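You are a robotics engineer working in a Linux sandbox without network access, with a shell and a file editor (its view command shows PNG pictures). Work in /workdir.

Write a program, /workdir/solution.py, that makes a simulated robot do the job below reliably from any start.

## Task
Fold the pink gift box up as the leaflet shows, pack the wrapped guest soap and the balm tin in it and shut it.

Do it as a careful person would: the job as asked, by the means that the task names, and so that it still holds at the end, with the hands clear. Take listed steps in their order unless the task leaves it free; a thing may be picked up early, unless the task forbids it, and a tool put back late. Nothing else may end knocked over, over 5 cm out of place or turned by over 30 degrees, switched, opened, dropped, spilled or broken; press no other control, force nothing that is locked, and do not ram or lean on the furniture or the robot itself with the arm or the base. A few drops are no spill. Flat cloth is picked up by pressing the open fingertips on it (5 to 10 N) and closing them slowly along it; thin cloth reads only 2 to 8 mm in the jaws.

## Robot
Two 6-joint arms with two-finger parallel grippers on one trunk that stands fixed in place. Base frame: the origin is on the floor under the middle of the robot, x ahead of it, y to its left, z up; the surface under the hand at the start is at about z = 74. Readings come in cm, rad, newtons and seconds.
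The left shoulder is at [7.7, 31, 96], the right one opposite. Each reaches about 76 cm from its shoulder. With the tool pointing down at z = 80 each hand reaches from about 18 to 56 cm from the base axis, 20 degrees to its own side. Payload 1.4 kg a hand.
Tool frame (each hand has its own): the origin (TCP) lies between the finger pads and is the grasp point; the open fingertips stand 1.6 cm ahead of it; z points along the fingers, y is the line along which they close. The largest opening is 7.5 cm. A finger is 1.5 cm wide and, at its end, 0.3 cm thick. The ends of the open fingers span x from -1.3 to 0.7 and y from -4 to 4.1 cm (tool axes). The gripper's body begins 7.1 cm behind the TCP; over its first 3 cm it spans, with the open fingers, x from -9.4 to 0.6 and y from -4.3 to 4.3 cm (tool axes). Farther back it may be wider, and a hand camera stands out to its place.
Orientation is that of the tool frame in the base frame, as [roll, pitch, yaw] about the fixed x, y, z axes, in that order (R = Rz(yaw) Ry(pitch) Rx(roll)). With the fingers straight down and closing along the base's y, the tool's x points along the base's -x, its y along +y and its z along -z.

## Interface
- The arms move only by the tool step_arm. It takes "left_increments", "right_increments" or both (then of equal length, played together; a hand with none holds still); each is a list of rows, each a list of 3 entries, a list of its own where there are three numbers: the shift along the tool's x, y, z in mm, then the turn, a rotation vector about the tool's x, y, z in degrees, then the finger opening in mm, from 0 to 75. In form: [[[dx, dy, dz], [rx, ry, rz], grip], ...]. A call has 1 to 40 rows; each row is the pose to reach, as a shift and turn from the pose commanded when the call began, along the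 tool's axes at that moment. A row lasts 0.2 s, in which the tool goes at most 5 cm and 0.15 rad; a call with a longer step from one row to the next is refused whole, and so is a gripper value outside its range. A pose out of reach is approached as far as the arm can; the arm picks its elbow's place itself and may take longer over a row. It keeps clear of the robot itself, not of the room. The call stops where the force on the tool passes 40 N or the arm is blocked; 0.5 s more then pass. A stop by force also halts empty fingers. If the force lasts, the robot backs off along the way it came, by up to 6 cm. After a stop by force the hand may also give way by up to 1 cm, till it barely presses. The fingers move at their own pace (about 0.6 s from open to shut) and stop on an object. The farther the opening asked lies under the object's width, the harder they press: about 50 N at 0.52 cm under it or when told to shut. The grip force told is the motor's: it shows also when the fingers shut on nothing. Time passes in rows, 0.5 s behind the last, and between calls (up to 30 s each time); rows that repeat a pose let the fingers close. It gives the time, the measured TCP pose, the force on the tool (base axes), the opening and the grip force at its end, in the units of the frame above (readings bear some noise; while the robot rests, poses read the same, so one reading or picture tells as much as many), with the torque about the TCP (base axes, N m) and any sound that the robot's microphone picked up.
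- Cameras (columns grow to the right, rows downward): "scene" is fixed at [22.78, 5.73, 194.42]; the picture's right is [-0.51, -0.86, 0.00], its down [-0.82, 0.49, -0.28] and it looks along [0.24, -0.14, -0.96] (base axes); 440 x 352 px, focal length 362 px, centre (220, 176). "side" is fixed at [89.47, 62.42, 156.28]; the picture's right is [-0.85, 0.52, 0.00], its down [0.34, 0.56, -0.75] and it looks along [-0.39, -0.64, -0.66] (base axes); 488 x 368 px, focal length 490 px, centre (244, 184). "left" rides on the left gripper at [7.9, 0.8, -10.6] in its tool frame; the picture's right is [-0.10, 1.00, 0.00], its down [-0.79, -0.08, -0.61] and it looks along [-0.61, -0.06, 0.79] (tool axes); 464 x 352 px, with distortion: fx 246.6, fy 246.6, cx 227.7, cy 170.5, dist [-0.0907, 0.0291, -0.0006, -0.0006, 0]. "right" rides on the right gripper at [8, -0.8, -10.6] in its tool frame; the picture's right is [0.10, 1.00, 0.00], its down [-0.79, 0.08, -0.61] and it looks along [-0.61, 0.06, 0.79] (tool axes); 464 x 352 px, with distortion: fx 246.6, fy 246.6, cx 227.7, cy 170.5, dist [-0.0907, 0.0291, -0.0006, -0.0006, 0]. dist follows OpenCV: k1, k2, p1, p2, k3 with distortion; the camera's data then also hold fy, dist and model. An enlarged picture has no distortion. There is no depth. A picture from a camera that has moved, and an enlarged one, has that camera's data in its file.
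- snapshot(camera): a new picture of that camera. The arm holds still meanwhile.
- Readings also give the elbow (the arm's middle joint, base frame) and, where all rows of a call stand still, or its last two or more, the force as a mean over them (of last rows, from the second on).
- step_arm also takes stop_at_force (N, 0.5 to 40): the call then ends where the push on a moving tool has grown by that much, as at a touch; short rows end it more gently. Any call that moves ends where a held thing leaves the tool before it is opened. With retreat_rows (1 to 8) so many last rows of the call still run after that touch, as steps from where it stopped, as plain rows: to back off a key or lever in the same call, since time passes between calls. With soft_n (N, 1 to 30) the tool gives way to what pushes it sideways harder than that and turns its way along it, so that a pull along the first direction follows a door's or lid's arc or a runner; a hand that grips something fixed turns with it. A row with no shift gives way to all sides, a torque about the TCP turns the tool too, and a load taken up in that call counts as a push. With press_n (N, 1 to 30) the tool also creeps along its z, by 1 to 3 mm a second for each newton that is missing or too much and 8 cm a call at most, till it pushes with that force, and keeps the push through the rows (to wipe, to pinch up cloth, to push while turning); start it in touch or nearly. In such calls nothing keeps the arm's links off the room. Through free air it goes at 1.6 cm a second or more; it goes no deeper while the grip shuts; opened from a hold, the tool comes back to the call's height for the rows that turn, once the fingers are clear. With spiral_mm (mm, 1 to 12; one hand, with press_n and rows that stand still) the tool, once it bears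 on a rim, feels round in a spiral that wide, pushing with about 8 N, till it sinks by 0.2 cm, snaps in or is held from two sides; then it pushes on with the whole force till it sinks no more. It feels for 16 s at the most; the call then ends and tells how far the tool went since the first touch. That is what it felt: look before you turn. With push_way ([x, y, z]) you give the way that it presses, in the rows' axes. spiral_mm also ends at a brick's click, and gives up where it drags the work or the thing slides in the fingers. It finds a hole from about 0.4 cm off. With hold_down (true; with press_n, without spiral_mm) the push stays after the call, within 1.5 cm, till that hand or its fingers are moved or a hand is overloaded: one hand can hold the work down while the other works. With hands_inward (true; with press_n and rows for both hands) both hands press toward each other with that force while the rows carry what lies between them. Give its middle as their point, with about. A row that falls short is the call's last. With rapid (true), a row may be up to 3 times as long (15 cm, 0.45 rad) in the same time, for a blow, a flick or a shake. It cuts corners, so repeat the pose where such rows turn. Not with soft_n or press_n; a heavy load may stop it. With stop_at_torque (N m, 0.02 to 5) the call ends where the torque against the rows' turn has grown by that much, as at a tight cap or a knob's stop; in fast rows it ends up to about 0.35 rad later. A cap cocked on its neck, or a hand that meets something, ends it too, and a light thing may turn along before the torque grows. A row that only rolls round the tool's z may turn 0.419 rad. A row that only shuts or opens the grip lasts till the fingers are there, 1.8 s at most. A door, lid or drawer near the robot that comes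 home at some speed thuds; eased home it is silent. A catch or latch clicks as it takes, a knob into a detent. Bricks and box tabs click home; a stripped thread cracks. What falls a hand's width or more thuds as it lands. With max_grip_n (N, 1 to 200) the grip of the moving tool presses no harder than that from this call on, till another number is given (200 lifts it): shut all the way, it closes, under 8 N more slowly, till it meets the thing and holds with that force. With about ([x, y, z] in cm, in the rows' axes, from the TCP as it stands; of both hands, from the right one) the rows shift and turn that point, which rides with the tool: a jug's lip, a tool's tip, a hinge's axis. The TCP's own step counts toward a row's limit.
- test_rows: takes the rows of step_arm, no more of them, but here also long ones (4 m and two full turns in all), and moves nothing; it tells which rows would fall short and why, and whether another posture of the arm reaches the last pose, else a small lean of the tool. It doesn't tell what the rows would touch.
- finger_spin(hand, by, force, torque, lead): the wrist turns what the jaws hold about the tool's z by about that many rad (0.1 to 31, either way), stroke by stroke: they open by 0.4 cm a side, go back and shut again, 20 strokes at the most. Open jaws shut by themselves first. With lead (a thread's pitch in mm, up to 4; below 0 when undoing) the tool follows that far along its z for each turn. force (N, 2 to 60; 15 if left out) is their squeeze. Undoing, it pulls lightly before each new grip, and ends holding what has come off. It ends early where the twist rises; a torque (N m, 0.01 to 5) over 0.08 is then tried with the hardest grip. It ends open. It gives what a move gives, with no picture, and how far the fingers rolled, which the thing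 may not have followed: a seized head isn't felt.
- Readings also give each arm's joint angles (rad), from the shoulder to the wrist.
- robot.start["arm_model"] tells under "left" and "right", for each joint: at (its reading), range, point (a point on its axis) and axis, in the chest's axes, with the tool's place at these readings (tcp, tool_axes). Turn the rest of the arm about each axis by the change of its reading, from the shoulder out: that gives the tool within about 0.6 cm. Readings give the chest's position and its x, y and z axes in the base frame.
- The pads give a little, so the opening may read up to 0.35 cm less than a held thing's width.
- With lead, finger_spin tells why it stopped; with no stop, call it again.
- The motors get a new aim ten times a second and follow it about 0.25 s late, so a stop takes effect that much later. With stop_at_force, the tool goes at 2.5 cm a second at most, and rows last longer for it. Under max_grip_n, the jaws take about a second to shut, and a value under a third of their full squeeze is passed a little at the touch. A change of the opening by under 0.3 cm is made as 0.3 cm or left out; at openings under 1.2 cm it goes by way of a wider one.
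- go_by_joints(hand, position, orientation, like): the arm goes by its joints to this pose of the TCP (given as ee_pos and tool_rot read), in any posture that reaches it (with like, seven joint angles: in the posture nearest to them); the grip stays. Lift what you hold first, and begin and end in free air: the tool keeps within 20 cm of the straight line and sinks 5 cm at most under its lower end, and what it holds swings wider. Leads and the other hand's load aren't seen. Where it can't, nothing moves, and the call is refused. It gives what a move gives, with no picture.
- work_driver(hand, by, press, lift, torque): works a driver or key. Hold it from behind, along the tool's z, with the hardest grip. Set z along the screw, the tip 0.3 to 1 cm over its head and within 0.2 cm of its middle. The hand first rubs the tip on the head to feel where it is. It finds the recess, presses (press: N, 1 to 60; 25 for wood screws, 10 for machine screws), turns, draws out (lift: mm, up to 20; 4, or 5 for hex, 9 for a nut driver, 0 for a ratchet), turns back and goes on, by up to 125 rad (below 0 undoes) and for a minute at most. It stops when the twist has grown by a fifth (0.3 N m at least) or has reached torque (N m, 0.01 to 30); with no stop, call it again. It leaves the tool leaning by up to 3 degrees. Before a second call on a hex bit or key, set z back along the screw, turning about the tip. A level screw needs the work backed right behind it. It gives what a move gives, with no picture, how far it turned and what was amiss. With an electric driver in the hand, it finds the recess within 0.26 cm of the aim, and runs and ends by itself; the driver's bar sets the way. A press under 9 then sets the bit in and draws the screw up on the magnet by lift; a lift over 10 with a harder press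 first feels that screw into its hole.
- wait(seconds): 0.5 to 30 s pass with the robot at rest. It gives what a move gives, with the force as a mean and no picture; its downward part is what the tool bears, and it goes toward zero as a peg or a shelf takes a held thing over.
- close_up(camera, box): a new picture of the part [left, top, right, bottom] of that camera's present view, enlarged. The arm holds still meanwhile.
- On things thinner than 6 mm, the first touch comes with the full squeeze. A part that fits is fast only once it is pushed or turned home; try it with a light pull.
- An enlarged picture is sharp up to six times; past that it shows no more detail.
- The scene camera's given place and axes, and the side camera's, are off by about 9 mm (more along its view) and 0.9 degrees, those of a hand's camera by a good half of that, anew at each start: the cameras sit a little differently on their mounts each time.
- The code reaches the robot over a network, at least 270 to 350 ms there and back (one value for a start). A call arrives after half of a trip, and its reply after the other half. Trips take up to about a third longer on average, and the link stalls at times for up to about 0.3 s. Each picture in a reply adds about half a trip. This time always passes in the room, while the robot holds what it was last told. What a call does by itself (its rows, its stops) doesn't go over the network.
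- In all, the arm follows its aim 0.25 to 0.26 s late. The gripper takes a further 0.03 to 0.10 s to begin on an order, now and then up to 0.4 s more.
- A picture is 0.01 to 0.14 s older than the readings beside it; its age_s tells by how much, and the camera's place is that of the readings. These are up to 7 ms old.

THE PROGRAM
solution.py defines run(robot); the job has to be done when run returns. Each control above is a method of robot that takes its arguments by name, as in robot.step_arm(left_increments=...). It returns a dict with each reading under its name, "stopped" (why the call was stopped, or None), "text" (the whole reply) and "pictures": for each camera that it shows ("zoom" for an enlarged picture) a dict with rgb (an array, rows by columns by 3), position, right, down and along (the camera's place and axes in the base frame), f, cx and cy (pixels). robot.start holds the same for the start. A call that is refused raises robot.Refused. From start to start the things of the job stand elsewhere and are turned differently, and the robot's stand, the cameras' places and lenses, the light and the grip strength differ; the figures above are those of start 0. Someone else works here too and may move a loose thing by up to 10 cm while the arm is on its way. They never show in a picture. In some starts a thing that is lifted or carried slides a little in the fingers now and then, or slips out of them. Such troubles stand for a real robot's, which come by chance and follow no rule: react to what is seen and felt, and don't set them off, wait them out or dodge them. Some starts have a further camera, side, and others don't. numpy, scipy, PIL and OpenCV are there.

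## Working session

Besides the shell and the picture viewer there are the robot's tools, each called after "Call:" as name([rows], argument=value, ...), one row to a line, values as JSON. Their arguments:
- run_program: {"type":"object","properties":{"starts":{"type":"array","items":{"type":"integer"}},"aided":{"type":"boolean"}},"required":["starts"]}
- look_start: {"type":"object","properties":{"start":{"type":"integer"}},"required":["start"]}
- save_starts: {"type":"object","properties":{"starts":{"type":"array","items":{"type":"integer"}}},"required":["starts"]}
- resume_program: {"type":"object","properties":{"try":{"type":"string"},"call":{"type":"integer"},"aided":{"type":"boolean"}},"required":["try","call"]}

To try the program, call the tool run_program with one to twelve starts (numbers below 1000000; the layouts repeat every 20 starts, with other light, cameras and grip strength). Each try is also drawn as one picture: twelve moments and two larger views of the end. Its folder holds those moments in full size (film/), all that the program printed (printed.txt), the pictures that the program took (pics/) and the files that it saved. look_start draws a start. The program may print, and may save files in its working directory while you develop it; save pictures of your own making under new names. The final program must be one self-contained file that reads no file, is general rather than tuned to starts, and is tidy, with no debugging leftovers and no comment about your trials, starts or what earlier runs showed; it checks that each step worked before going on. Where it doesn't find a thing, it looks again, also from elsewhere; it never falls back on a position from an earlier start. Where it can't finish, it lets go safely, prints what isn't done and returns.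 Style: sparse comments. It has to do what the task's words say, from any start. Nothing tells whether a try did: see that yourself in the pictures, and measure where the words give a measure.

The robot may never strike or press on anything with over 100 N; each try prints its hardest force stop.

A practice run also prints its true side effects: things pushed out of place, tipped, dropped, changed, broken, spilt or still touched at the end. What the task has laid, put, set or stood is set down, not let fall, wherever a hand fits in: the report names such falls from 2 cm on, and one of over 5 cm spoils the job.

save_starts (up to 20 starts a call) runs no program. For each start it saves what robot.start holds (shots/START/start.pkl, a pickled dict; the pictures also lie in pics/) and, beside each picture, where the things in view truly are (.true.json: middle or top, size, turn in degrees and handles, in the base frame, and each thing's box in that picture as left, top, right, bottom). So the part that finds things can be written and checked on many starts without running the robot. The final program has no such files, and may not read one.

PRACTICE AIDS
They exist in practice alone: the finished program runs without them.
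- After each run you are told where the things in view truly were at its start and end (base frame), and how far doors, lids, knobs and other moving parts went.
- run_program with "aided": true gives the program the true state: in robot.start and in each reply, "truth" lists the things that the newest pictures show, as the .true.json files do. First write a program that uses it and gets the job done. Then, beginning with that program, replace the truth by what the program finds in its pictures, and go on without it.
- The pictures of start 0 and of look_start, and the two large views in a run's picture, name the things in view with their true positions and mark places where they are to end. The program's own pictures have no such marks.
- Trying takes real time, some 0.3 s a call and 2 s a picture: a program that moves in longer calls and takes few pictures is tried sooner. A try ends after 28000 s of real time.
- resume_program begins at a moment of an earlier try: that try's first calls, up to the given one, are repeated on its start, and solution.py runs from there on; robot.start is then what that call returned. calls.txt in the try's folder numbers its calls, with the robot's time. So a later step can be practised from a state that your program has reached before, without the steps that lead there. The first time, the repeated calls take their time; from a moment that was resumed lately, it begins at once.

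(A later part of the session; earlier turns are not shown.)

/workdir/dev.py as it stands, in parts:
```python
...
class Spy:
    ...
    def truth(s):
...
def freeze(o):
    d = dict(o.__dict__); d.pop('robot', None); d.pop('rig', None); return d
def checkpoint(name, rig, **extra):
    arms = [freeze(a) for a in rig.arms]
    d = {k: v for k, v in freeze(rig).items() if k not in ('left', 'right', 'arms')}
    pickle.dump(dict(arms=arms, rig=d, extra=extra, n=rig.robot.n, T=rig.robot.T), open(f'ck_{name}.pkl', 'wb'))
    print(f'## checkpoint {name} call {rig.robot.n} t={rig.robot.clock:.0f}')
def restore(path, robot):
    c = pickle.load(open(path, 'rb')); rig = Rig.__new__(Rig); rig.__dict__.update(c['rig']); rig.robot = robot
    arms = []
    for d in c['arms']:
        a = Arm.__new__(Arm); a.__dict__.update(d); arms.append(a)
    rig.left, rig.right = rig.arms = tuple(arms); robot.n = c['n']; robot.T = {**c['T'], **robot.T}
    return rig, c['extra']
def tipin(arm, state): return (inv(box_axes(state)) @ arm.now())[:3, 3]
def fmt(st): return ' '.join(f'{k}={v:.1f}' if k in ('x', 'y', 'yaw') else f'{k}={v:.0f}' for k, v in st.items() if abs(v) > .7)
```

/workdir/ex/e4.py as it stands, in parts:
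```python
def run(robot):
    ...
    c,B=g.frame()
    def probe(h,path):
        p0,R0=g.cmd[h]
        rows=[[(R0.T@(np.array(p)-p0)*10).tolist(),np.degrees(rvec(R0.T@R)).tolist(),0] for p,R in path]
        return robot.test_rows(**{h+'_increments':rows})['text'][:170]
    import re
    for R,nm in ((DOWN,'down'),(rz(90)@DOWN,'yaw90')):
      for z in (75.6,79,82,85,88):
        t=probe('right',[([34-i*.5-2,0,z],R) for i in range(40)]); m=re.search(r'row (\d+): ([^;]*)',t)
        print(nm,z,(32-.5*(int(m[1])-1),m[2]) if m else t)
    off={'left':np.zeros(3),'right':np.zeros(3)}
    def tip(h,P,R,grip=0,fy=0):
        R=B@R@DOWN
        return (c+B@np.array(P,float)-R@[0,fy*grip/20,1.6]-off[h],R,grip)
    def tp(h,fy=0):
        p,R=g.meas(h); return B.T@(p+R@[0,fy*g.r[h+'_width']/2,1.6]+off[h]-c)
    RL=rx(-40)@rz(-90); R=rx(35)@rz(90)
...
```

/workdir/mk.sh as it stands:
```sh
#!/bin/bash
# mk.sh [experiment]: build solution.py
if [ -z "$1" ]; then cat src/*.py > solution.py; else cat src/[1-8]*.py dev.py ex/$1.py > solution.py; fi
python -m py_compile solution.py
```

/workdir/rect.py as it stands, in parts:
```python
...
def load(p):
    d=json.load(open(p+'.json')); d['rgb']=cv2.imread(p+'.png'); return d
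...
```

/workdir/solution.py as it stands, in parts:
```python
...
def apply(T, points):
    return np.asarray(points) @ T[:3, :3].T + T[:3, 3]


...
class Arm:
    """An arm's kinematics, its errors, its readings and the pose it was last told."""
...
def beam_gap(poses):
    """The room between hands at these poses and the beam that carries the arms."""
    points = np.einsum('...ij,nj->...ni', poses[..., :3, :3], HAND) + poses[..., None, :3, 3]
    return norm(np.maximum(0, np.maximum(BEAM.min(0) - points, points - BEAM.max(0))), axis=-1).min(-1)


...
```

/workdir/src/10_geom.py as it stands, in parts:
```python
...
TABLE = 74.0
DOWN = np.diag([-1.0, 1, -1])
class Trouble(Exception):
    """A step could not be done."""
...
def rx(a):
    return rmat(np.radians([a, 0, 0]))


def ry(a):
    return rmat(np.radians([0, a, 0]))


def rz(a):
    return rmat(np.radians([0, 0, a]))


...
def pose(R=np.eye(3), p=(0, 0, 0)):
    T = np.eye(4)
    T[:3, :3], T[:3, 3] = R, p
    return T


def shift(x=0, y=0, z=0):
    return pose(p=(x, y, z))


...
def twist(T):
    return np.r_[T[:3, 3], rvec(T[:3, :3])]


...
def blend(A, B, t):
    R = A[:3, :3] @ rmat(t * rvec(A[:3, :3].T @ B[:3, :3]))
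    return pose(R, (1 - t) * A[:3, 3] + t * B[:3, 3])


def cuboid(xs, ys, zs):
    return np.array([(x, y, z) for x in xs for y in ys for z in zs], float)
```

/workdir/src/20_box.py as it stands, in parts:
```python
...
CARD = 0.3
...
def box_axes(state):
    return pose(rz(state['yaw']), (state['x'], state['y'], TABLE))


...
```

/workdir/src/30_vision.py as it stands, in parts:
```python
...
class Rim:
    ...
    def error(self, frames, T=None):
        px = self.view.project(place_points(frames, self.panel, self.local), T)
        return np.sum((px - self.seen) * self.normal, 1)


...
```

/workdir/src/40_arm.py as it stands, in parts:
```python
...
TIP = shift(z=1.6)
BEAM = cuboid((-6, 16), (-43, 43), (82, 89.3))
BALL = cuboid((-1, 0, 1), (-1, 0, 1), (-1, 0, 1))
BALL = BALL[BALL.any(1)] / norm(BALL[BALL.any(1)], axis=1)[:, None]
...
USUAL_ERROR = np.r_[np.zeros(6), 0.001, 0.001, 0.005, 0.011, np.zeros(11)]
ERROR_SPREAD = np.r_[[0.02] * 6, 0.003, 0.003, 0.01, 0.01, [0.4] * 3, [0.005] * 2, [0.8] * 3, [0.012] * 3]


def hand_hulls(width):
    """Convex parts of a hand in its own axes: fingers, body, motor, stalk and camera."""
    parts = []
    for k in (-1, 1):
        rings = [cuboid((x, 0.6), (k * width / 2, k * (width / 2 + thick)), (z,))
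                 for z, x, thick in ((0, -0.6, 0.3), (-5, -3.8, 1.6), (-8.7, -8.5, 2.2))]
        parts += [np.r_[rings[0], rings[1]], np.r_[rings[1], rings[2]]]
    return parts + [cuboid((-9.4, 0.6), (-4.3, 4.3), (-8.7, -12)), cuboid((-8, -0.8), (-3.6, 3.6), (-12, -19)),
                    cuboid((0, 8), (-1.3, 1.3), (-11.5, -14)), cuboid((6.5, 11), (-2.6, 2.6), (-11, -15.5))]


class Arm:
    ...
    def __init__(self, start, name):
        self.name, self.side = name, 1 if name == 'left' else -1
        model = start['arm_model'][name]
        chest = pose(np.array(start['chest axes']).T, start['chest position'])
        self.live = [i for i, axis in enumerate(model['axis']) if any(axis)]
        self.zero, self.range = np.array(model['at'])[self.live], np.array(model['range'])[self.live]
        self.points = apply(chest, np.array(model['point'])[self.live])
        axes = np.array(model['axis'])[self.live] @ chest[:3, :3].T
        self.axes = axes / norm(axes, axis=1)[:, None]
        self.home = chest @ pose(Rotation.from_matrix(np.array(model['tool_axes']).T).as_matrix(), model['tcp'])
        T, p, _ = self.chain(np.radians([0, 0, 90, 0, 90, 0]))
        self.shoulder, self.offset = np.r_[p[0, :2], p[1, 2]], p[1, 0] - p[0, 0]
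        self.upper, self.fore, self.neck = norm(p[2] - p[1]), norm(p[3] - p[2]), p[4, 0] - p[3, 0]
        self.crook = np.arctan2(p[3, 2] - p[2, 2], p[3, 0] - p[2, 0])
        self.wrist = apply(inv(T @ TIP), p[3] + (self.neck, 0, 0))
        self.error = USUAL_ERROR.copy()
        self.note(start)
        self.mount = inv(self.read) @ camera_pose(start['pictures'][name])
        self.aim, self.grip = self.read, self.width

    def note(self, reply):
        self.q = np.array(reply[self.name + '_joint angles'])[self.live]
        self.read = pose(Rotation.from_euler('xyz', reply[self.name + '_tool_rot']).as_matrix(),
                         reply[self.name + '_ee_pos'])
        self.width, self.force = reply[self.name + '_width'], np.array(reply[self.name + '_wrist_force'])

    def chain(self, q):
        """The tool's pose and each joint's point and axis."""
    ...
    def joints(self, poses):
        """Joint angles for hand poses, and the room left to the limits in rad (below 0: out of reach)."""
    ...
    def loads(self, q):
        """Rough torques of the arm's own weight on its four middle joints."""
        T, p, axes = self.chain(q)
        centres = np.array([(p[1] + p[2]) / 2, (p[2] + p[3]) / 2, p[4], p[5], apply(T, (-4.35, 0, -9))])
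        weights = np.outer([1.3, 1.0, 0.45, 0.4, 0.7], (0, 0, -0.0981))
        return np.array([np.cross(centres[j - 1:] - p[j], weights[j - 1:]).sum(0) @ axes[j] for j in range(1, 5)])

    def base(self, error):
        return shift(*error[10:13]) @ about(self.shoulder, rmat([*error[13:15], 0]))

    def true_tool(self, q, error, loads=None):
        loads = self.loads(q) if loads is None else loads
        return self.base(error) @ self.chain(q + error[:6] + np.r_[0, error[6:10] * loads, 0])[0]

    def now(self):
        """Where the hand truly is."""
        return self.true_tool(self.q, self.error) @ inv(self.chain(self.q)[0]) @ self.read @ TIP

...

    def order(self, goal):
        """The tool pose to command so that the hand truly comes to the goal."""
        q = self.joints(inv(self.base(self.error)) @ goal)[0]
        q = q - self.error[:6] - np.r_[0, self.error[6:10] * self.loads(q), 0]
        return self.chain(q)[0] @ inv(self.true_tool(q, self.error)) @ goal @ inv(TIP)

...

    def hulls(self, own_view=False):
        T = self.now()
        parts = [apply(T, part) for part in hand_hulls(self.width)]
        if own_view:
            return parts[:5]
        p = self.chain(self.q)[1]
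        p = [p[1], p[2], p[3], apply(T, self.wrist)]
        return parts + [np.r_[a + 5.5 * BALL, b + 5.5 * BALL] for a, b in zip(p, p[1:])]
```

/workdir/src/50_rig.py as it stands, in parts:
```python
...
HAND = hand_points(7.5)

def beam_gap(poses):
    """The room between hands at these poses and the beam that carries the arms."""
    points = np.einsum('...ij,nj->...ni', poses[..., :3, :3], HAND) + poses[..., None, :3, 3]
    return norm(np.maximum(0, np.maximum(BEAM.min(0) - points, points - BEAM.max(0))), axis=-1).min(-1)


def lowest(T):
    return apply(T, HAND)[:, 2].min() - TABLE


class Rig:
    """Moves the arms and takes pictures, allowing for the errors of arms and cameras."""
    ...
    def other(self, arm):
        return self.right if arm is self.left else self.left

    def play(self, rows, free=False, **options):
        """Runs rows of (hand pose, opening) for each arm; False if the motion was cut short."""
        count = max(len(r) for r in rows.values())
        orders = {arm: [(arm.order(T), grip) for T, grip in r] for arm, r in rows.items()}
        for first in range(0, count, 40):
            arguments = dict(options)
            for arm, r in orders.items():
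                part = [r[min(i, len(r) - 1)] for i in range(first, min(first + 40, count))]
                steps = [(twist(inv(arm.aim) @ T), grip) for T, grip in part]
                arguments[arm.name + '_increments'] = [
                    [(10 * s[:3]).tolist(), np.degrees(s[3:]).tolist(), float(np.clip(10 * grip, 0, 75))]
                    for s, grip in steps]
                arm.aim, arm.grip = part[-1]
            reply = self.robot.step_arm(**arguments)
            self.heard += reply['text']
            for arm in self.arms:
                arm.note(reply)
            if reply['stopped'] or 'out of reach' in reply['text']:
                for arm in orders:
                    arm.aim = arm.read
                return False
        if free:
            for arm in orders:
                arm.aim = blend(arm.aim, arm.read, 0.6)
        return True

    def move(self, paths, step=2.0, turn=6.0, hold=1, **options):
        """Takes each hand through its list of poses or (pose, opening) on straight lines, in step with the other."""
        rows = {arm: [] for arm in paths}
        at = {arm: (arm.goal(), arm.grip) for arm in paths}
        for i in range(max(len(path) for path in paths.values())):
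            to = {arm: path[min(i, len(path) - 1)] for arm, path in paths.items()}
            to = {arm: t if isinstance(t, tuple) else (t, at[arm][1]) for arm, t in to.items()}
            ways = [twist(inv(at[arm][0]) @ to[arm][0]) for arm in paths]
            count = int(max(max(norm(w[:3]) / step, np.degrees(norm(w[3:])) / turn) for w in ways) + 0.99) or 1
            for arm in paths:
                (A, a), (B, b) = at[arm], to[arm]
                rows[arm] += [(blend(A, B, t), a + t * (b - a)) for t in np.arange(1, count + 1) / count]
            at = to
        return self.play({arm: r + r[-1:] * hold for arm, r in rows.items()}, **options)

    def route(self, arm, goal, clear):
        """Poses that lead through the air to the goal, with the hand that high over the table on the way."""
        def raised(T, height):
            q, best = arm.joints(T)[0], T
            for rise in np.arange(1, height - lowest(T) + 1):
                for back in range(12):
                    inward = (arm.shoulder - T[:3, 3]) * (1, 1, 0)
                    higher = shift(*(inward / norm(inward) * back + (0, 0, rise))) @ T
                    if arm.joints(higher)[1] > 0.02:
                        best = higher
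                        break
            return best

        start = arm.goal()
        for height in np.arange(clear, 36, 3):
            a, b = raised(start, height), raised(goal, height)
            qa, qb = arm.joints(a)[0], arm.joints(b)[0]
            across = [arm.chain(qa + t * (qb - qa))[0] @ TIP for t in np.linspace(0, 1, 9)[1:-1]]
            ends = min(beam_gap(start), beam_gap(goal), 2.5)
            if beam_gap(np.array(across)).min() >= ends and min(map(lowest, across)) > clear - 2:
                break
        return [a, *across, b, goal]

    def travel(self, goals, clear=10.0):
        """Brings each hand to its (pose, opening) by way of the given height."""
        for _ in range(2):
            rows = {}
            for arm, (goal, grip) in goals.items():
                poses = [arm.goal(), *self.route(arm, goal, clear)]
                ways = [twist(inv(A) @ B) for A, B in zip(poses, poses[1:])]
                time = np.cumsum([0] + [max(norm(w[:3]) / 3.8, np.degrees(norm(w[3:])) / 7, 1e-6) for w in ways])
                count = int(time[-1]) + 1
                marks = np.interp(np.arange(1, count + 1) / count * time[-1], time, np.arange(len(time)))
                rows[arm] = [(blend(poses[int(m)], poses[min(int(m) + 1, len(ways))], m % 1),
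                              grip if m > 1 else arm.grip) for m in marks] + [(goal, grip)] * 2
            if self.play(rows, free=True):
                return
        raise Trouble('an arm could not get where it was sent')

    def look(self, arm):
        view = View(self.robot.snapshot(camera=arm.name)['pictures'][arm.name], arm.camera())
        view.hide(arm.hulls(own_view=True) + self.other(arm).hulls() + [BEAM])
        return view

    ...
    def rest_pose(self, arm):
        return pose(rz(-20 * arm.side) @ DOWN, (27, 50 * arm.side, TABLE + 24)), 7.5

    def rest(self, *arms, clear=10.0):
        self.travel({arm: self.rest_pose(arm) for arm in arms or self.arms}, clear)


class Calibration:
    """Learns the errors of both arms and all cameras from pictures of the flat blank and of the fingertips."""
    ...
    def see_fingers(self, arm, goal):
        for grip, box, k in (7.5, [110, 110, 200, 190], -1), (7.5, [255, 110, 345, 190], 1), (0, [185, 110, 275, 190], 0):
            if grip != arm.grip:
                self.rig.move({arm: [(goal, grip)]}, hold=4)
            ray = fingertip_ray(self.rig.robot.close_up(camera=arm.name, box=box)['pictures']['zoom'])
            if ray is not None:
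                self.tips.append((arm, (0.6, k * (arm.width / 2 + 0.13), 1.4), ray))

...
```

Call:
run_program(starts=[4,13], aided=true)

```text
start 4: the program crashed; ended at 21 s after 11 calls; force stops 0; side effects: none; picture: runs/009_start4/film.png
truly, at the start (base frame, cm): pink gift box middle [32.2, -17.3, 74.1], turned -93.0 degrees; wrapped guest soap middle [43.8, 26.1, 75.4], turned -95.0 degrees; pink gift box inside top [32.6, -17.4, 74.3], turned -93.0 degrees; balm tin middle [43.0, 16.8, 75.3], turned -95.0 degrees; pink gift box back wall middle [41.2, -17.8, 74.1], turned to -0.0 degrees (shut 90.0, open 0.0); pink gift box left inner wall middle [33.1, 2.3, 74.1], turned to 0.0 degrees (shut 90.0, open 0.0); pink gift box left wall top middle [32.9, -1.4, 74.1], turned to 0.0 degrees (shut 90.0, open 0.0); pink gift box left back ear middle [41.6, -6.8, 74.1], turned to 0.0 degrees (shut 90.0, open 0.0); pink gift box left outer wall middle [32.7, -5.1, 74.1], turned to -0.0 degrees (shut 90.0, open 0.0); pink gift box front wall middle [23.1, -16.9, 74.1], turned to -0.0 degrees (shut 90.0, open 0.0); pink gift box right back ear middle [40.5, -28.8, 74.1], turned to 0.0 degrees (shut 90.0, open 0.0); pink gift box right outer wall middle [31.6, -29.6, 74.1], turned to -0.0 degrees (shut 90.0, open 0.0); pink gift box lid middle [50.1, -18.2, 74.1], turned to -0.0 degrees (shut 90.0, open 0.0); pink gift box left front ear middle [23.8, -5.9, 74.1], turned to -0.0 degrees (shut 90.0, open 0.0); pink gift box left lid wing middle [50.6, -8.0, 74.1], turned to 0.0 degrees (shut 90.0, open 0.0); bamboo tray middle [43.4, 22.0, 74.6], turned -95.0 degrees
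truly, at the end (base frame, cm): pink gift box middle [32.2, -17.3, 74.1], turned -93.0 degrees; wrapped guest soap middle [43.8, 26.1, 75.4], turned -95.0 degrees; pink gift box inside top [32.6, -17.4, 74.3], turned -93.0 degrees; balm tin middle [43.0, 16.8, 75.3], turned -95.0 degrees; pink gift box right front ear middle [22.7, -27.9, 74.1], turned to -0.0 degrees (shut 90.0, open 0.0); pink gift box right inner wall middle [31.2, -37.0, 74.1], turned to 0.0 degrees (shut 90.0, open 0.0); pink gift box right wall top middle [31.4, -33.3, 74.1], turned to 0.0 degrees (shut 90.0, open 0.0); pink gift box right outer wall middle [31.6, -29.6, 74.1], turned to -0.0 degrees (shut 90.0, open 0.0); pink gift box front wall middle [23.1, -16.9, 74.1], turned to -0.0 degrees (shut 90.0, open 0.0); pink gift box right back ear middle [40.5, -28.8, 74.1], turned to 0.0 degrees (shut 90.0, open 0.0); pink gift box back wall middle [41.2, -17.8, 74.1], turned to -0.0 degrees (shut 90.0, open 0.0); pink gift box right lid wing middle [49.6, -28.4, 74.1], turned to 0.0 degrees (shut 90.0, open 0.0); pink gift box left front ear middle [23.8, -5.9, 74.1], turned to -0.0 degrees (shut 90.0, open 0.0); pink gift box left outer wall middle [32.7, -5.1, 74.1], turned to -0.0 degrees (shut 90.0, open 0.0); pink gift box lid middle [50.1, -18.2, 74.1], turned to -0.0 degrees (shut 90.0, open 0.0); pink gift box left back ear middle [41.6, -6.8, 74.1], turned to 0.0 degrees (shut 90.0, open 0.0)
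truly, parts that move: pink gift box back wall turns from 90 (shut) to 0 (open) degrees: -0 at the start, -0 to -0 on the way, -0 at the end; pink gift box left inner wall turns from 90 (shut) to 0 (open) degrees: 0 at the start, 0 to 0 on the way, 0 at the end; pink gift box left wall top turns from 90 (shut) to 0 (open) degrees: 0 at the start, 0 to 0 on the way, 0 at the end; pink gift box left back ear turns from 90 (shut) to 0 (open) degrees: 0 at the start, 0 to 0 on the way, 0 at the end; pink gift box left outer wall turns from 90 (shut) to 0 (open) degrees: -0 at the start, -0 to -0 on the way, -0 at the end; pink gift box front wall turns from 90 (shut) to 0 (open) degrees: -0 at the start, -0 to -0 on the way, -0 at the end; pink gift box right back ear turns from 90 (shut) to 0 (open) degrees: 0 at the start, 0 to 0 on the way, 0 at the end; pink gift box right outer wall turns from 90 (shut) to 0 (open) degrees: -0 at the start, -0 to -0 on the way, -0 at the end
/workdir/runs/009_start4 True
   [10] >> right hand out of reach, approached as far as the arm can: row 11 (row 11: the arm would meet the robot's body; short by 4.0 cm and 0.017 rad)
   [11] >> right hand out of reach, approached as far as the arm can: row 1 (row 1: the arm would meet the robot's body; short by 3.7 cm and 0.017 rad)
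Traceback (most recent call last):
  File "solution.py", line 778, in run
    t=time.process_time(); cal=Calibration(rig); box=cal.run()
                                                     ~~~~~~~^^
  File "solution.py", line 654, in run
    rig.travel({arm: (goal, 7.5)}, 7)
    ~~~~~~~~~~^^^^^^^^^^^^^^^^^^^^^^^
  File "solution.py", line 607, in travel
    raise Trouble('an arm could not get where it was sent')
<run_path>.Trouble: an arm could not get where it was sent

start 13: the program crashed; ended at 18 s after 11 calls; force stops 0; side effects: none; picture: runs/009_start13/film.png
truly, at the start (base frame, cm): pink gift box middle [33.6, -28.9, 74.1], turned -63.0 degrees; wrapped guest soap middle [36.8, 8.2, 75.4], turned -23.0 degrees; pink gift box inside top [34.0, -28.7, 74.3], turned -63.0 degrees; balm tin middle [45.5, 4.5, 75.3], turned -23.0 degrees; pink gift box front wall middle [25.6, -32.9, 74.1], turned to 0.0 degrees (shut 90.0, open 0.0); pink gift box left front ear middle [20.7, -23.0, 74.1], turned to -0.0 degrees (shut 90.0, open 0.0); pink gift box left outer wall middle [28.1, -17.9, 74.1], turned to -0.0 degrees (shut 90.0, open 0.0); pink gift box left wall top middle [26.5, -14.6, 74.1], turned to -0.0 degrees (shut 90.0, open 0.0); pink gift box back wall middle [41.7, -24.8, 74.1], turned to -0.0 degrees (shut 90.0, open 0.0); pink gift box right front ear middle [30.6, -42.7, 74.1], turned to -0.0 degrees (shut 90.0, open 0.0); pink gift box left back ear middle [36.7, -15.0, 74.1], turned to 0.0 degrees (shut 90.0, open 0.0); pink gift box right outer wall middle [39.1, -39.8, 74.1], turned to -0.0 degrees (shut 90.0, open 0.0); pink gift box left inner wall middle [24.8, -11.3, 74.1], turned to 0.0 degrees (shut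 90.0, open 0.0); pink gift box right back ear middle [46.5, -34.7, 74.1], turned to 0.0 degrees (shut 90.0, open 0.0); pink gift box right wall top middle [40.8, -43.2, 74.1], turned to 0.0 degrees (shut 90.0, open 0.0); pink gift box lid middle [49.7, -20.8, 74.1], turned to -0.0 degrees (shut 90.0, open 0.0)
truly, at the end (base frame, cm): pink gift box middle [33.6, -28.9, 74.1], turned -63.0 degrees; wrapped guest soap middle [36.8, 8.2, 75.4], turned -23.0 degrees; pink gift box inside top [34.0, -28.7, 74.3], turned -63.0 degrees; balm tin middle [45.5, 4.5, 75.3], turned -23.0 degrees; pink gift box front wall middle [25.6, -32.9, 74.1], turned to 0.0 degrees (shut 90.0, open 0.0); pink gift box left front ear middle [20.7, -23.0, 74.1], turned to -0.0 degrees (shut 90.0, open 0.0); pink gift box right front ear middle [30.6, -42.7, 74.1], turned to -0.0 degrees (shut 90.0, open 0.0); pink gift box left outer wall middle [28.1, -17.9, 74.1], turned to -0.0 degrees (shut 90.0, open 0.0); pink gift box left wall top middle [26.5, -14.6, 74.1], turned to -0.0 degrees (shut 90.0, open 0.0); pink gift box right outer wall middle [39.1, -39.8, 74.1], turned to -0.0 degrees (shut 90.0, open 0.0); pink gift box back wall middle [41.7, -24.8, 74.1], turned to -0.0 degrees (shut 90.0, open 0.0); pink gift box left inner wall middle [24.8, -11.3, 74.1], turned to 0.0 degrees (shut 90.0, open 0.0); pink gift box left back ear middle [36.7, -15.0, 74.1], turned to 0.0 degrees (shut 90.0, open 0.0); pink gift box right wall top middle [40.8, -43.2, 74.1], turned to 0.0 degrees (shut 90.0, open 0.0); pink gift box right back ear middle [46.5, -34.7, 74.1], turned to 0.0 degrees (shut 90.0, open 0.0); pink gift box right inner wall middle [42.5, -46.4, 74.1], turned to 0.0 degrees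 (shut 90.0, open 0.0)
truly, parts that move: pink gift box front wall turns from 90 (shut) to 0 (open) degrees: 0 at the start, 0 to 0 on the way, 0 at the end; pink gift box left front ear turns from 90 (shut) to 0 (open) degrees: -0 at the start, -0 to -0 on the way, -0 at the end; pink gift box left outer wall turns from 90 (shut) to 0 (open) degrees: -0 at the start, -0 to -0 on the way, -0 at the end; pink gift box left wall top turns from 90 (shut) to 0 (open) degrees: -0 at the start, -0 to -0 on the way, -0 at the end; pink gift box back wall turns from 90 (shut) to 0 (open) degrees: -0 at the start, -0 to -0 on the way, -0 at the end; pink gift box right front ear turns from 90 (shut) to 0 (open) degrees: -0 at the start, -0 to -0 on the way, -0 at the end; pink gift box left back ear turns from 90 (shut) to 0 (open) degrees: 0 at the start, 0 to 0 on the way, 0 at the end; pink gift box right outer wall turns from 90 (shut) to 0 (open) degrees: -0 at the start, -0 to -0 on the way, -0 at the end
/workdir/runs/009_start13 True
   [10] >> right hand out of reach, approached as far as the arm can: row 6 (row 6: the arm would meet the robot's body; short by 1.4 cm and 0.122 rad)
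   [11] >> right hand out of reach, approached as far as the arm can: row 1 (row 1: the arm would meet the robot's body; short by 0.8 cm and 0.087 rad)
Traceback (most recent call last):
  File "solution.py", line 778, in run
    t=time.process_time(); cal=Calibration(rig); box=cal.run()
                                                     ~~~~~~~^^
  File "solution.py", line 654, in run
    rig.travel({arm: (goal, 7.5)}, 7)
    ~~~~~~~~~~^^^^^^^^^^^^^^^^^^^^^^^
  File "solution.py", line 607, in travel
    raise Trouble('an arm could not get where it was sent')
<run_path>.Trouble: an arm could not get where it was sent
```

```bash
cd /workdir && cat > ex/e7.py <<'E'
def run(robot):
    import re
    rig=Rig(robot); rig.rest(); rng=np.random.default_rng(0); out=[]
    while len(out)<420:
        arm=rig.arms[len(out)%3>0]; k=-arm.side
        R=rx(k*rng.uniform(-20,60))@ry(-rng.uniform(-20,50))@rz(k*rng.uniform(-60,130))@DOWN
        y=-k*rng.uniform(-15,48); z=rng.uniform(74,92)
        P=np.array([pose(R,(x,y,z)) for x in np.arange(49,9,-1.)])
        ok=arm.joints(P)[1]>0.03
        P=P[ok]
        if len(P)<15 or np.ptp(P[:,0,3])>len(P): continue
        rows=[[(10*s[:3]).tolist(),np.degrees(s[3:]).tolist(),75] for s in (twist(inv(arm.aim)@T@inv(TIP)) for T in P)]
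        try: t=robot.test_rows(**{arm.name+'_increments':rows})['text']
        except robot.Refused as e: print(e); continue
        out.append((arm.name,P,t))
    pickle.dump(out,open('probe.pkl','wb'))
E
./mk.sh e7
```

```text
(no output)
```

Call:
run_program(starts=[4])

```text
start 4: the program ran to its end; ended at 147 s after 421 calls; force stops 0; side effects: none; picture: runs/010_start4/film.png
truly, at the start (base frame, cm): pink gift box middle [32.2, -17.3, 74.1], turned -93.0 degrees; wrapped guest soap middle [43.8, 26.1, 75.4], turned -95.0 degrees; pink gift box inside top [32.6, -17.4, 74.3], turned -93.0 degrees; balm tin middle [43.0, 16.8, 75.3], turned -95.0 degrees; pink gift box back wall middle [41.2, -17.8, 74.1], turned to -0.0 degrees (shut 90.0, open 0.0); pink gift box left inner wall middle [33.1, 2.3, 74.1], turned to 0.0 degrees (shut 90.0, open 0.0); pink gift box left wall top middle [32.9, -1.4, 74.1], turned to 0.0 degrees (shut 90.0, open 0.0); pink gift box left back ear middle [41.6, -6.8, 74.1], turned to 0.0 degrees (shut 90.0, open 0.0); pink gift box left outer wall middle [32.7, -5.1, 74.1], turned to -0.0 degrees (shut 90.0, open 0.0); pink gift box front wall middle [23.1, -16.9, 74.1], turned to -0.0 degrees (shut 90.0, open 0.0); pink gift box right back ear middle [40.5, -28.8, 74.1], turned to 0.0 degrees (shut 90.0, open 0.0); pink gift box right outer wall middle [31.6, -29.6, 74.1], turned to -0.0 degrees (shut 90.0, open 0.0); pink gift box lid middle [50.1, -18.2, 74.1], turned to -0.0 degrees (shut 90.0, open 0.0); pink gift box left front ear middle [23.8, -5.9, 74.1], turned to -0.0 degrees (shut 90.0, open 0.0); pink gift box left lid wing middle [50.6, -8.0, 74.1], turned to 0.0 degrees (shut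 90.0, open 0.0); bamboo tray middle [43.4, 22.0, 74.6], turned -95.0 degrees
truly, at the end (base frame, cm): pink gift box middle [32.2, -17.3, 74.1], turned -93.0 degrees; wrapped guest soap middle [43.8, 26.1, 75.4], turned -95.0 degrees; pink gift box inside top [32.6, -17.4, 74.3], turned -93.0 degrees; balm tin middle [43.0, 16.8, 75.3], turned -95.0 degrees; pink gift box right inner wall middle [31.2, -37.0, 74.1], turned to 0.0 degrees (shut 90.0, open 0.0); pink gift box right wall top middle [31.4, -33.3, 74.1], turned to 0.0 degrees (shut 90.0, open 0.0); pink gift box right outer wall middle [31.6, -29.6, 74.1], turned to -0.0 degrees (shut 90.0, open 0.0); pink gift box right front ear middle [22.7, -27.9, 74.1], turned to -0.0 degrees (shut 90.0, open 0.0); pink gift box right back ear middle [40.5, -28.8, 74.1], turned to 0.0 degrees (shut 90.0, open 0.0); pink gift box right lid wing middle [49.6, -28.4, 74.1], turned to 0.0 degrees (shut 90.0, open 0.0); bamboo tray middle [43.4, 22.0, 74.6], turned -95.0 degrees; pink gift box front wall middle [23.1, -16.9, 74.1], turned to -0.0 degrees (shut 90.0, open 0.0); pink gift box back wall middle [41.2, -17.8, 74.1], turned to -0.0 degrees (shut 90.0, open 0.0)
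truly, parts that move: pink gift box back wall turns from 90 (shut) to 0 (open) degrees: -0 at the start, -0 to -0 on the way, -0 at the end; pink gift box left inner wall turns from 90 (shut) to 0 (open) degrees: 0 at the start, 0 to 0 on the way, 0 at the end; pink gift box left wall top turns from 90 (shut) to 0 (open) degrees: 0 at the start, 0 to 0 on the way, 0 at the end; pink gift box left back ear turns from 90 (shut) to 0 (open) degrees: 0 at the start, 0 to 0 on the way, 0 at the end; pink gift box left outer wall turns from 90 (shut) to 0 (open) degrees: -0 at the start, -0 to -0 on the way, -0 at the end; pink gift box front wall turns from 90 (shut) to 0 (open) degrees: -0 at the start, -0 to -0 on the way, -0 at the end; pink gift box right back ear turns from 90 (shut) to 0 (open) degrees: 0 at the start, 0 to 0 on the way, 0 at the end; pink gift box right outer wall turns from 90 (shut) to 0 (open) degrees: -0 at the start, -0 to -0 on the way, -0 at the end
```

```bash
cd /workdir
cat > env.py <<'E'
import glob,pickle,json,time,re,os,sys
for f in sorted(glob.glob('/workdir/src/[1-8]*.py')): exec(open(f).read())
exec(open('/workdir/dbg.py').read()); exec(open('/workdir/dev.py').read())
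S0=pickle.load(open('/workdir/shots/0/start.pkl','rb'))
E
cat > t7.py <<'E'
exec(open('env.py').read())
out=pickle.load(open('runs/010_start4/probe.pkl','rb'))
arms={h:Arm(S0,h) for h in('left','right')}
import collections
print(collections.Counter(re.sub(r'[-\d.]+','#',t)[:130] for _,_,t in out).most_common(6))
rows=[]
for h,P,t in out:
    m=re.search(r'row (\d+): ([^;]*)',t)
    if m and 'body' in m[2]:
        T=P[int(m[1])-1]; k=1 if h=='right' else -1
        cam=apply(T,[8,0,-12.2]); w=apply(T,arms[h].wrist); b=apply(T,[-4.35,0,-11])
        rows.append([k*T[1,3],T[0,3],T[2,3],cam[0],k*cam[1],cam[2],b[0],k*b[1],b[2],w[0],k*w[1],w[2],beam_gap(T),int(m[1])])
rows=np.array(rows); print(len(rows))
r=rows[np.argsort(-rows[:,12])]
np.set_printoptions(precision=0); print(r[:45:2]); print(np.histogram(rows[:,12],[0,.01,1,2,3,4,6,20])[0])
E
python t7.py
```

```text
[('every row is in reach', 77), ("right hand would fall short: row #, #, #, #, #, #, #, #, #, # (row #: the arm would meet the robot's body; short by # cm and # rad", 32), ("right hand would fall short: row #, #, #, #, #, #, #, # (row #: the arm would meet the robot's body; short by # cm and # rad; no c", 20), ("right hand would fall short: row #, #, #, #, #, #, #, #, # (row #: the arm would meet the robot's body; short by # cm and # rad; n", 18), ("right hand would fall short: row #, #, #, #, # (row #: the arm would meet the robot's body; short by # cm and # rad; no clear post", 17), ("left hand would fall short: row #, #, #, #, #, #, #, #, #, #, # (row #: the arm would meet the robot's body; short by # cm and # r", 15)]
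340
[[-40.  24.  91.  14. -32.  98.  23. -39. 103.  20. -37. 109.   5.  26.]
 [-29.  23.  89.  12. -24.  97.  24. -27. 100.  21. -26. 107.   5.  27.]
 [-28.  26.  88.  14. -32.  95.  25. -38.  94.  22. -43.  98.   3.  24.]
 [-28.  15.  92.  18. -32. 105.  16. -21. 101.  18. -19. 108.   3.  28.]
 [-24.  15.  91.  18. -38.  96.  19. -27. 102.  22. -30. 108.   2.  19.]
 [-23.  26.  87.  15. -28.  94.  26. -24.  98.  23. -26. 105.   2.  24.]
 [-37.  13.  92.   9. -31. 104.  17. -41. 102.  17. -41. 109.   2.  33.]
 [-21.  16.  92.  12. -34.  95.  14. -25. 102.  13. -30. 108.   2.  34.]
 [-31.  25.  85.  13. -33.  93.  25. -32.  96.  22. -32. 103.   1.  25.]
 [-21.  23.  92.  21. -36.  93.  15. -26.  99.  12. -31. 103.   1.  27.]
 [-38.  18.  91.   4. -37.  94.  13. -35. 102.   8. -33. 106.   1.  32.]
 [-45.  15.  78.   9. -52.  89.  20. -54.  84.  21. -59.  89.   1.  17.]
 [ -3.  23.  75.  30. -16.  75.  24. -10.  85.  26. -16.  88.   1.  27.]
 [-17.  24.  77.  21. -31.  78.  22. -23.  87.  21. -29.  91.   1.  26.]
 [-38.  18.  82.  13. -47.  93.  24. -48.  87.  25. -53.  91.   1.  13.]
 [-39.  21.  90.  16. -45. 102.  17. -33.  99.  15. -32. 106.   1.  29.]
 [-46.  12.  79.   1. -50.  88.  12. -56.  86.   9. -60.  91.   1.  38.]
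 [  0.  24.  75.  22.  -6.  88.  22.   6.  85.  20.   7.  92.   0.  24.]
 [-46.  13.  83.   7. -47.  97.  15. -55.  91.  14. -59.  97.   0.  33.]
 [-18.  15.  91.  13. -32.  93.  12. -23. 101.  10. -28. 106.   0.  35.]
 [ 14.  28.  81.  30.   9.  94.  23.  18.  90.  21.  19.  97.   0.   2.]
 [  8.  28.  81.  29.   2.  94.  23.  12.  90.  21.  13.  97.   0.  16.]
 [  3.  17.  84.  12.   1.  98.  24.   2.  93.  26.   1. 100.   0.  21.]]
[280  37  10   7   2   4   0]
```

```bash
cd /workdir && python - <<'E'
import re
s=open('src/50_rig.py').read()
old=s[s.index('def beam_gap'):s.index('def lowest')]
new='''def beam_gap(poses):
    """The room between hands at these poses and the beam or the shoulders on it."""
    points = np.einsum('...ij,nj->...ni', poses[..., :3, :3], HAND) + poses[..., None, :3, 3]
    points[..., 1] = abs(points[..., 1])
    return np.min([norm(np.maximum(0, np.maximum(block.min(0) - points, points - block.max(0))), axis=-1).min(-1)
                   for block in (BEAM, SHOULDER)], 0)


'''
open('src/50_rig.py','w').write(s.replace(old,new))
s=open('src/40_arm.py').read()
s=s.replace("BALL = cuboid((-1","SHOULDER = cuboid((0, 12), (25, 35), (89, 103))\nBALL = cuboid((-1",1)
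open('src/40_arm.py','w').write(s)
E
python t7.py | tail -26 | (head -8; tail -1)
```

```text
[('every row is in reach', 77), ("right hand would fall short: row #, #, #, #, #, #, #, #, #, # (row #: the arm would meet the robot's body; short by # cm and # rad", 32), ("right hand would fall short: row #, #, #, #, #, #, #, # (row #: the arm would meet the robot's body; short by # cm and # rad; no c", 20), ("right hand would fall short: row #, #, #, #, #, #, #, #, # (row #: the arm would meet the robot's body; short by # cm and # rad; n", 18), ("right hand would fall short: row #, #, #, #, # (row #: the arm would meet the robot's body; short by # cm and # rad; no clear post", 17), ("left hand would fall short: row #, #, #, #, #, #, #, #, #, #, # (row #: the arm would meet the robot's body; short by # cm and # r", 15)]
340
[[ 10.  24.  74.  32.   2.  84.  25.  12.  86.  27.  11.  93.   1.  12.]
 [-45.  15.  78.   9. -52.  89.  20. -54.  84.  21. -59.  89.   1.  17.]
 [ -3.  23.  75.  30. -16.  75.  24. -10.  85.  26. -16.  88.   1.  27.]
 [-17.  24.  77.  21. -31.  78.  22. -23.  87.  21. -29.  91.   1.  26.]
 [-46.  14.  75.  10. -51.  89.  21. -51.  83.  24. -54.  89.   1.  24.]
 [-39.  21.  90.  16. -45. 102.  17. -33.  99.  15. -32. 106.   1.  29.]
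```

```bash
cd /workdir && cat > t8.py <<'E'
exec(open('env.py').read())
X=[];Y=[]
for d in glob.glob('runs/008_*')+glob.glob('runs/00[5-6]_*'):
    log=pickle.load(open(glob.glob(d+'/**/log.pkl',recursive=True)[0],'rb'))
    for h in ('left','right'):
        a=Arm(log[0][1],h)
        for w,r,cmd in log:
            if w!='move': continue
            if 'out of reach' in r['text']: break
            a.note(r); qc=a.joints(pose(cmd[h][1],cmd[h][0])@TIP)[0]; q=a.joints(a.read@TIP)[0]
            T,p,ax=a.chain(a.q); J=np.c_[np.cross(ax,T[:3,3]-p)/100,ax]
            X.append(qc-q); Y.append(-J@np.r_[a.force,r[h+'_wrist_torque']])
X=np.array(X);Y=np.array(Y)
for j in range(6):
    A=np.c_[X[:,j],np.ones(len(X))]; k=np.linalg.lstsq(A,Y[:,j],rcond=None)[0]
    print(j,k,'resid',np.std(Y[:,j]-A@k).round(3),'spread',np.std(Y[:,j]).round(3),'dq pct',np.degrees(np.percentile(X[:,j],[1,25,50,75,99])))
E
python t8.py
```

```text
0 [-11.82   0.04] resid 0.325 spread 0.33 dq pct [-0.8  -0.12  0.05  0.17  0.78]
1 [64.47 -0.17] resid 0.503 spread 1.061 dq pct [-0.71 -0.02  0.26  0.54  3.18]
2 [37.48 -0.08] resid 0.595 spread 0.664 dq pct [-1.22 -0.29  0.01  0.29  0.91]
3 [ 6.34 -0.16] resid 0.419 spread 0.431 dq pct [-3.58 -0.31  0.05  0.32  1.11]
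4 [4.71 0.05] resid 0.208 spread 0.219 dq pct [-0.81 -0.31 -0.13  0.16  3.12]
5 [-2.52 -0.02] resid 0.082 spread 0.083 dq pct [-1.22 -0.26 -0.06  0.11  0.51]
```

```bash
cd /workdir && python - <<'E'
s=open('src/40_arm.py').read()
a=s.index('    def order(self, goal):'); b=s.index('    def hulls(self')
s=s[:a]+'''    def order(self, step):
        """The tool pose to command so that the hand truly comes to the step's pose, pushing with its force."""
        q = self.joints(inv(self.base(self.error)) @ step.pose)[0]
        q = q - self.error[:6] - np.r_[0, self.error[6:10] * self.loads(q), 0]
        _, points, axes = self.chain(q)
        give = np.cross(axes, step.pose[:3, 3] - points) @ step.force / 100 / JOINT_STIFFNESS
        return self.chain(q + give)[0] @ inv(self.true_tool(q, self.error)) @ step.pose @ inv(TIP)

    def forget_aim(self):
        self.aim, self.step = self.read, Step(self.now(), self.step.grip)

'''+s[b:]
s=s.replace("self.aim, self.grip = self.read, self.width","self.aim, self.step = self.read, Step(self.now(), self.width)")
s=s.replace("\n\ndef hand_hulls","""JOINT_STIFFNESS = np.array([80, 80, 80, 10, 10, 10.0])


class Step:
    \"\"\"A hand's pose, its opening in cm (None: as before) and the force that it should exert.\"\"\"

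    def __init__(self, pose, grip=None, force=(0, 0, 0)):
        self.pose, self.grip, self.force = pose, grip, np.array(force, float)

    def toward(self, other, t):
        return Step(blend(self.pose, other.pose, t), self.grip + t * (other.grip - self.grip),
                    self.force + t * (other.force - self.force))


def hand_hulls""",1).replace("[0.012] * 3]\n\nJOINT","[0.012] * 3]\nJOINT")
open('src/40_arm.py','w').write(s)
s=open('src/50_rig.py').read()
a=s.index('    def play('); b=s.index('    def route(')
s=s[:a]+'''    def play(self, rows, free=False, **options):
        """Runs a row of steps with each arm; False if the motion was cut short."""
        orders = {arm: [(arm.aim, arm.step.grip)] for arm in rows}
        for i in range(max(len(steps) for steps in rows.values())):
            steps = {arm: r[min(i, len(r) - 1)] for arm, r in rows.items()}
            ends = {arm: (orders[arm][-1][0], arm.order(step)) for arm, step in steps.items()}
            count = int(max(row_count(*e, 4.7, 8.2) for e in ends.values())) + 1
            for arm, step in steps.items():
                orders[arm] += [(blend(*ends[arm], (n + 1) / count), step.grip) for n in range(count)]
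                arm.step = step
        for first in range(1, len(orders[arm]), 40):
            arguments = dict(options)
            for arm, all_rows in orders.items():
                part = all_rows[first:first + 40]
                ways = [(twist(inv(arm.aim) @ T), grip) for T, grip in part]
                arguments[arm.name + '_increments'] = [
                    [(10 * w[:3]).tolist(), np.degrees(w[3:]).tolist(), float(np.clip(10 * grip, 0, 75))]
                    for w, grip in ways]
                arm.aim = part[-1][0]
            reply = self.robot.step_arm(**arguments)
            self.heard += reply['text']
            for arm in self.arms:
                arm.note(reply)
            if reply['stopped'] or 'out of reach' in reply['text']:
                for arm in orders:
                    arm.forget_aim()
                return False
        for arm in orders if free else ():
            arm.aim = blend(arm.aim, arm.read, 0.6)
        return True

    def move(self, paths, pace=2.0, turn=6.0, hold=1, **options):
        """Takes each hand through its steps on straight lines, in time with the other hand."""
        rows = {arm: [arm.step] for arm in paths}
        for i in range(max(len(path) for path in paths.values())):
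            legs = {}
            for arm, path in paths.items():
                a, b = rows[arm][-1], path[min(i, len(path) - 1)]
                legs[arm] = a, Step(b.pose, a.grip if b.grip is None else b.grip, b.force)
            count = int(max(max(row_count(a.pose, b.pose, pace, turn), norm(a.force - b.force) / 2.5)
                            for a, b in legs.values())) + 1
            for arm, (a, b) in legs.items():
                rows[arm] += [a.toward(b, (n + 1) / count) for n in range(count)]
        return self.play({arm: r[1:] + r[-1:] * hold for arm, r in rows.items()}, **options)

'''+s[b:]
s=s.replace("start = arm.goal()","start = arm.step.pose").replace("q, best = arm.joints(T)[0], T","best = T")
a=s.index('    def travel('); b=s.index('    def look(')
s=s[:a]+'''    def travel(self, goals, clear=10.0):
        """Brings each hand to its step by way of the given height."""
        for _ in range(2):
            rows = {}
            for arm, goal in goals.items():
                poses = [arm.step.pose, *self.route(arm, goal.pose, clear)]
                time = np.cumsum([0] + [row_count(A, B, 3.8, 7) + 1e-6 for A, B in zip(poses, poses[1:])])
                marks = np.interp(np.linspace(0, time[-1], int(time[-1]) + 2)[1:-1], time, np.arange(len(time)))
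                rows[arm] = [Step(blend(poses[int(m)], poses[int(m) + 1], m % 1), goal.grip if m > 1 else arm.step.grip)
                             for m in marks] + [goal] * 3
            if self.play(rows, free=True):
                return
        raise Trouble('an arm could not get where it was sent')

'''+s[b:]
s=s.replace("def lowest(T):","""def row_count(A, B, pace, turn):
    way = twist(inv(A) @ B)
    return max(norm(way[:3]) / pace, np.degrees(norm(way[3:])) / turn)


def lowest(T):""")
s=s.replace("return pose(rz(-20 * arm.side) @ DOWN, (27, 50 * arm.side, TABLE + 24)), 7.5","return Step(pose(rz(-20 * arm.side) @ DOWN, (27, 50 * arm.side, TABLE + 24)), 7.5)")
s=s.replace("rig.travel({arm: (goal, 7.5)}, 7)","rig.travel({arm: Step(goal, 7.5)}, 7)").replace("if grip != arm.grip:","if grip != arm.step.grip:").replace("self.rig.move({arm: [(goal, grip)]}, hold=4)","self.rig.move({arm: [Step(goal, grip)]}, hold=4)")
open('src/50_rig.py','w').write(s)
s=open('dev.py').read()
s=s.replace("arms = [freeze(a) for a in rig.arms]","arms = [dict(freeze(a), step=a.step.__dict__) for a in rig.arms]").replace("a.__dict__.update(d); arms","a.__dict__.update(d); a.step = Step(**a.step); arms")
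open('dev.py','w').write(s)
E
cat > ex/e6.py <<'E'
def run(robot):
    robot=Spy(robot); rig=Rig(robot)
    rig.rest()
    t=time.process_time(); cal=Calibration(rig); box=cal.run()
    print(fmt(box),'|',fmt(robot.truth()),'misfit %.2f'%cal.misfit,len(cal.sights),'cpu %.0f'%(time.process_time()-t))
    checkpoint('cal',rig,box=box)
    B=box_axes(box)
    for arm in rig.left,rig.right:
        R=rx(-45*arm.side)@DOWN; P=apply(B,(4,3*arm.side,.3)); P[0]=max(P[0],31)
        rig.travel({arm:Step(pose(R,P+(0,0,2)),0)})
        print(arm.name,apply(inv(B),P))
        for F in (0,4,8,12,0):
            rig.move({arm:[Step(pose(R,P),force=(0,0,-F))]},pace=.5,hold=2); print(F,tipin(arm,box),arm.force,fmt(robot.truth()))
        rig.rest(arm)
    box={**box,**robot.truth()}
    arm=rig.right; goal=dict(x=36,y=-18,yaw=-90); H=pose(rz(45-box['yaw']/2)@DOWN,(0,0,CARD))
    rig.travel({arm:Step(box_axes(box)@shift(z=2)@H,7.5)})
    path=[Step(box_axes(box)@H)]+[Step(blend(box_axes(box),box_axes(goal),t)@H,force=(0,0,-7)) for t in (0,1)]
    rig.move({arm:path},pace=1.2,turn=4); print('drag',tipin(arm,goal),arm.force,fmt(robot.truth()))
    rig.move({arm:[Step(box_axes(goal)@H),Step(box_axes(goal)@shift(z=3)@H)]}); print('off',fmt(robot.truth()))
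    checkpoint('drag',rig,box=box)
E
./mk.sh e6
```

```text
(no output)
```

Call:
run_program(starts=[4], aided=true)

```text
start 4: the program crashed; ended at 68 s after 23 calls; force stops 0; side effects: none; picture: runs/011_start4/film.png
truly, at the start (base frame, cm): pink gift box middle [32.2, -17.3, 74.1], turned -93.0 degrees; wrapped guest soap middle [43.8, 26.1, 75.4], turned -95.0 degrees; pink gift box inside top [32.6, -17.4, 74.3], turned -93.0 degrees; balm tin middle [43.0, 16.8, 75.3], turned -95.0 degrees; pink gift box back wall middle [41.2, -17.8, 74.1], turned to -0.0 degrees (shut 90.0, open 0.0); pink gift box left inner wall middle [33.1, 2.3, 74.1], turned to 0.0 degrees (shut 90.0, open 0.0); pink gift box left wall top middle [32.9, -1.4, 74.1], turned to 0.0 degrees (shut 90.0, open 0.0); pink gift box left back ear middle [41.6, -6.8, 74.1], turned to 0.0 degrees (shut 90.0, open 0.0); pink gift box left outer wall middle [32.7, -5.1, 74.1], turned to -0.0 degrees (shut 90.0, open 0.0); pink gift box front wall middle [23.1, -16.9, 74.1], turned to -0.0 degrees (shut 90.0, open 0.0); pink gift box right back ear middle [40.5, -28.8, 74.1], turned to 0.0 degrees (shut 90.0, open 0.0); pink gift box right outer wall middle [31.6, -29.6, 74.1], turned to -0.0 degrees (shut 90.0, open 0.0); pink gift box lid middle [50.1, -18.2, 74.1], turned to -0.0 degrees (shut 90.0, open 0.0); pink gift box left front ear middle [23.8, -5.9, 74.1], turned to -0.0 degrees (shut 90.0, open 0.0); pink gift box left lid wing middle [50.6, -8.0, 74.1], turned to 0.0 degrees (shut 90.0, open 0.0); bamboo tray middle [43.4, 22.0, 74.6], turned -95.0 degrees
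truly, at the end (base frame, cm): pink gift box middle [32.2, -17.3, 74.1], turned -93.0 degrees; wrapped guest soap middle [43.8, 26.1, 75.4], turned -95.0 degrees; pink gift box inside top [32.6, -17.4, 74.3], turned -93.0 degrees; balm tin middle [43.0, 16.8, 75.3], turned -95.0 degrees; pink gift box right outer wall middle [31.6, -29.6, 74.1], turned to -0.0 degrees (shut 90.0, open 0.0); pink gift box right wall top middle [31.4, -33.3, 74.1], turned to 0.0 degrees (shut 90.0, open 0.0); pink gift box right inner wall middle [31.2, -37.0, 74.1], turned to 0.0 degrees (shut 90.0, open 0.0); pink gift box right front ear middle [22.7, -27.9, 74.1], turned to -0.0 degrees (shut 90.0, open 0.0); pink gift box right back ear middle [40.5, -28.8, 74.1], turned to 0.0 degrees (shut 90.0, open 0.0); pink gift box front wall middle [23.1, -16.9, 74.1], turned to -0.0 degrees (shut 90.0, open 0.0); pink gift box back wall middle [41.2, -17.8, 74.1], turned to -0.0 degrees (shut 90.0, open 0.0); pink gift box right lid wing middle [49.6, -28.4, 74.1], turned to 0.0 degrees (shut 90.0, open 0.0); pink gift box lid middle [50.1, -18.2, 74.1], turned to -0.0 degrees (shut 90.0, open 0.0); pink gift box left front ear middle [23.8, -5.9, 74.1], turned to -0.0 degrees (shut 90.0, open 0.0); pink gift box left outer wall middle [32.7, -5.1, 74.1], turned to -0.0 degrees (shut 90.0, open 0.0); pink gift box left back ear middle [41.6, -6.8, 74.1], turned to 0.0 degrees (shut 90.0, open 0.0)
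truly, parts that move: pink gift box back wall turns from 90 (shut) to 0 (open) degrees: -0 at the start, -0 to -0 on the way, -0 at the end; pink gift box left inner wall turns from 90 (shut) to 0 (open) degrees: 0 at the start, 0 to 0 on the way, 0 at the end; pink gift box left wall top turns from 90 (shut) to 0 (open) degrees: 0 at the start, 0 to 0 on the way, 0 at the end; pink gift box left back ear turns from 90 (shut) to 0 (open) degrees: 0 at the start, 0 to 0 on the way, 0 at the end; pink gift box left outer wall turns from 90 (shut) to 0 (open) degrees: -0 at the start, -0 to -0 on the way, -0 at the end; pink gift box front wall turns from 90 (shut) to 0 (open) degrees: -0 at the start, -0 to -0 on the way, -0 at the end; pink gift box right back ear turns from 90 (shut) to 0 (open) degrees: 0 at the start, 0 to 0 on the way, 0 at the end; pink gift box right outer wall turns from 90 (shut) to 0 (open) degrees: -0 at the start, -0 to -0 on the way, -0 at the end
   [22] >> right hand out of reach, approached as far as the arm can: row 10 (row 10: the arm would meet the robot's body; short by 0.1 cm and 0.052 rad)
   [23] >> right hand out of reach, approached as far as the arm can: row 1 (row 1: the arm would meet the robot's body; short by 0.3 cm and 0.122 rad)
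Traceback (most recent call last):
  File "solution.py", line 800, in run
    t=time.process_time(); cal=Calibration(rig); box=cal.run()
                                                     ~~~~~~~^^
  File "solution.py", line 676, in run
    rig.travel({arm: Step(goal, 7.5)}, 7)
    ~~~~~~~~~~^^^^^^^^^^^^^^^^^^^^^^^^^^^
  File "solution.py", line 629, in travel
    raise Trouble('an arm could not get where it was sent')
<run_path>.Trouble: an arm could not get where it was sent
```

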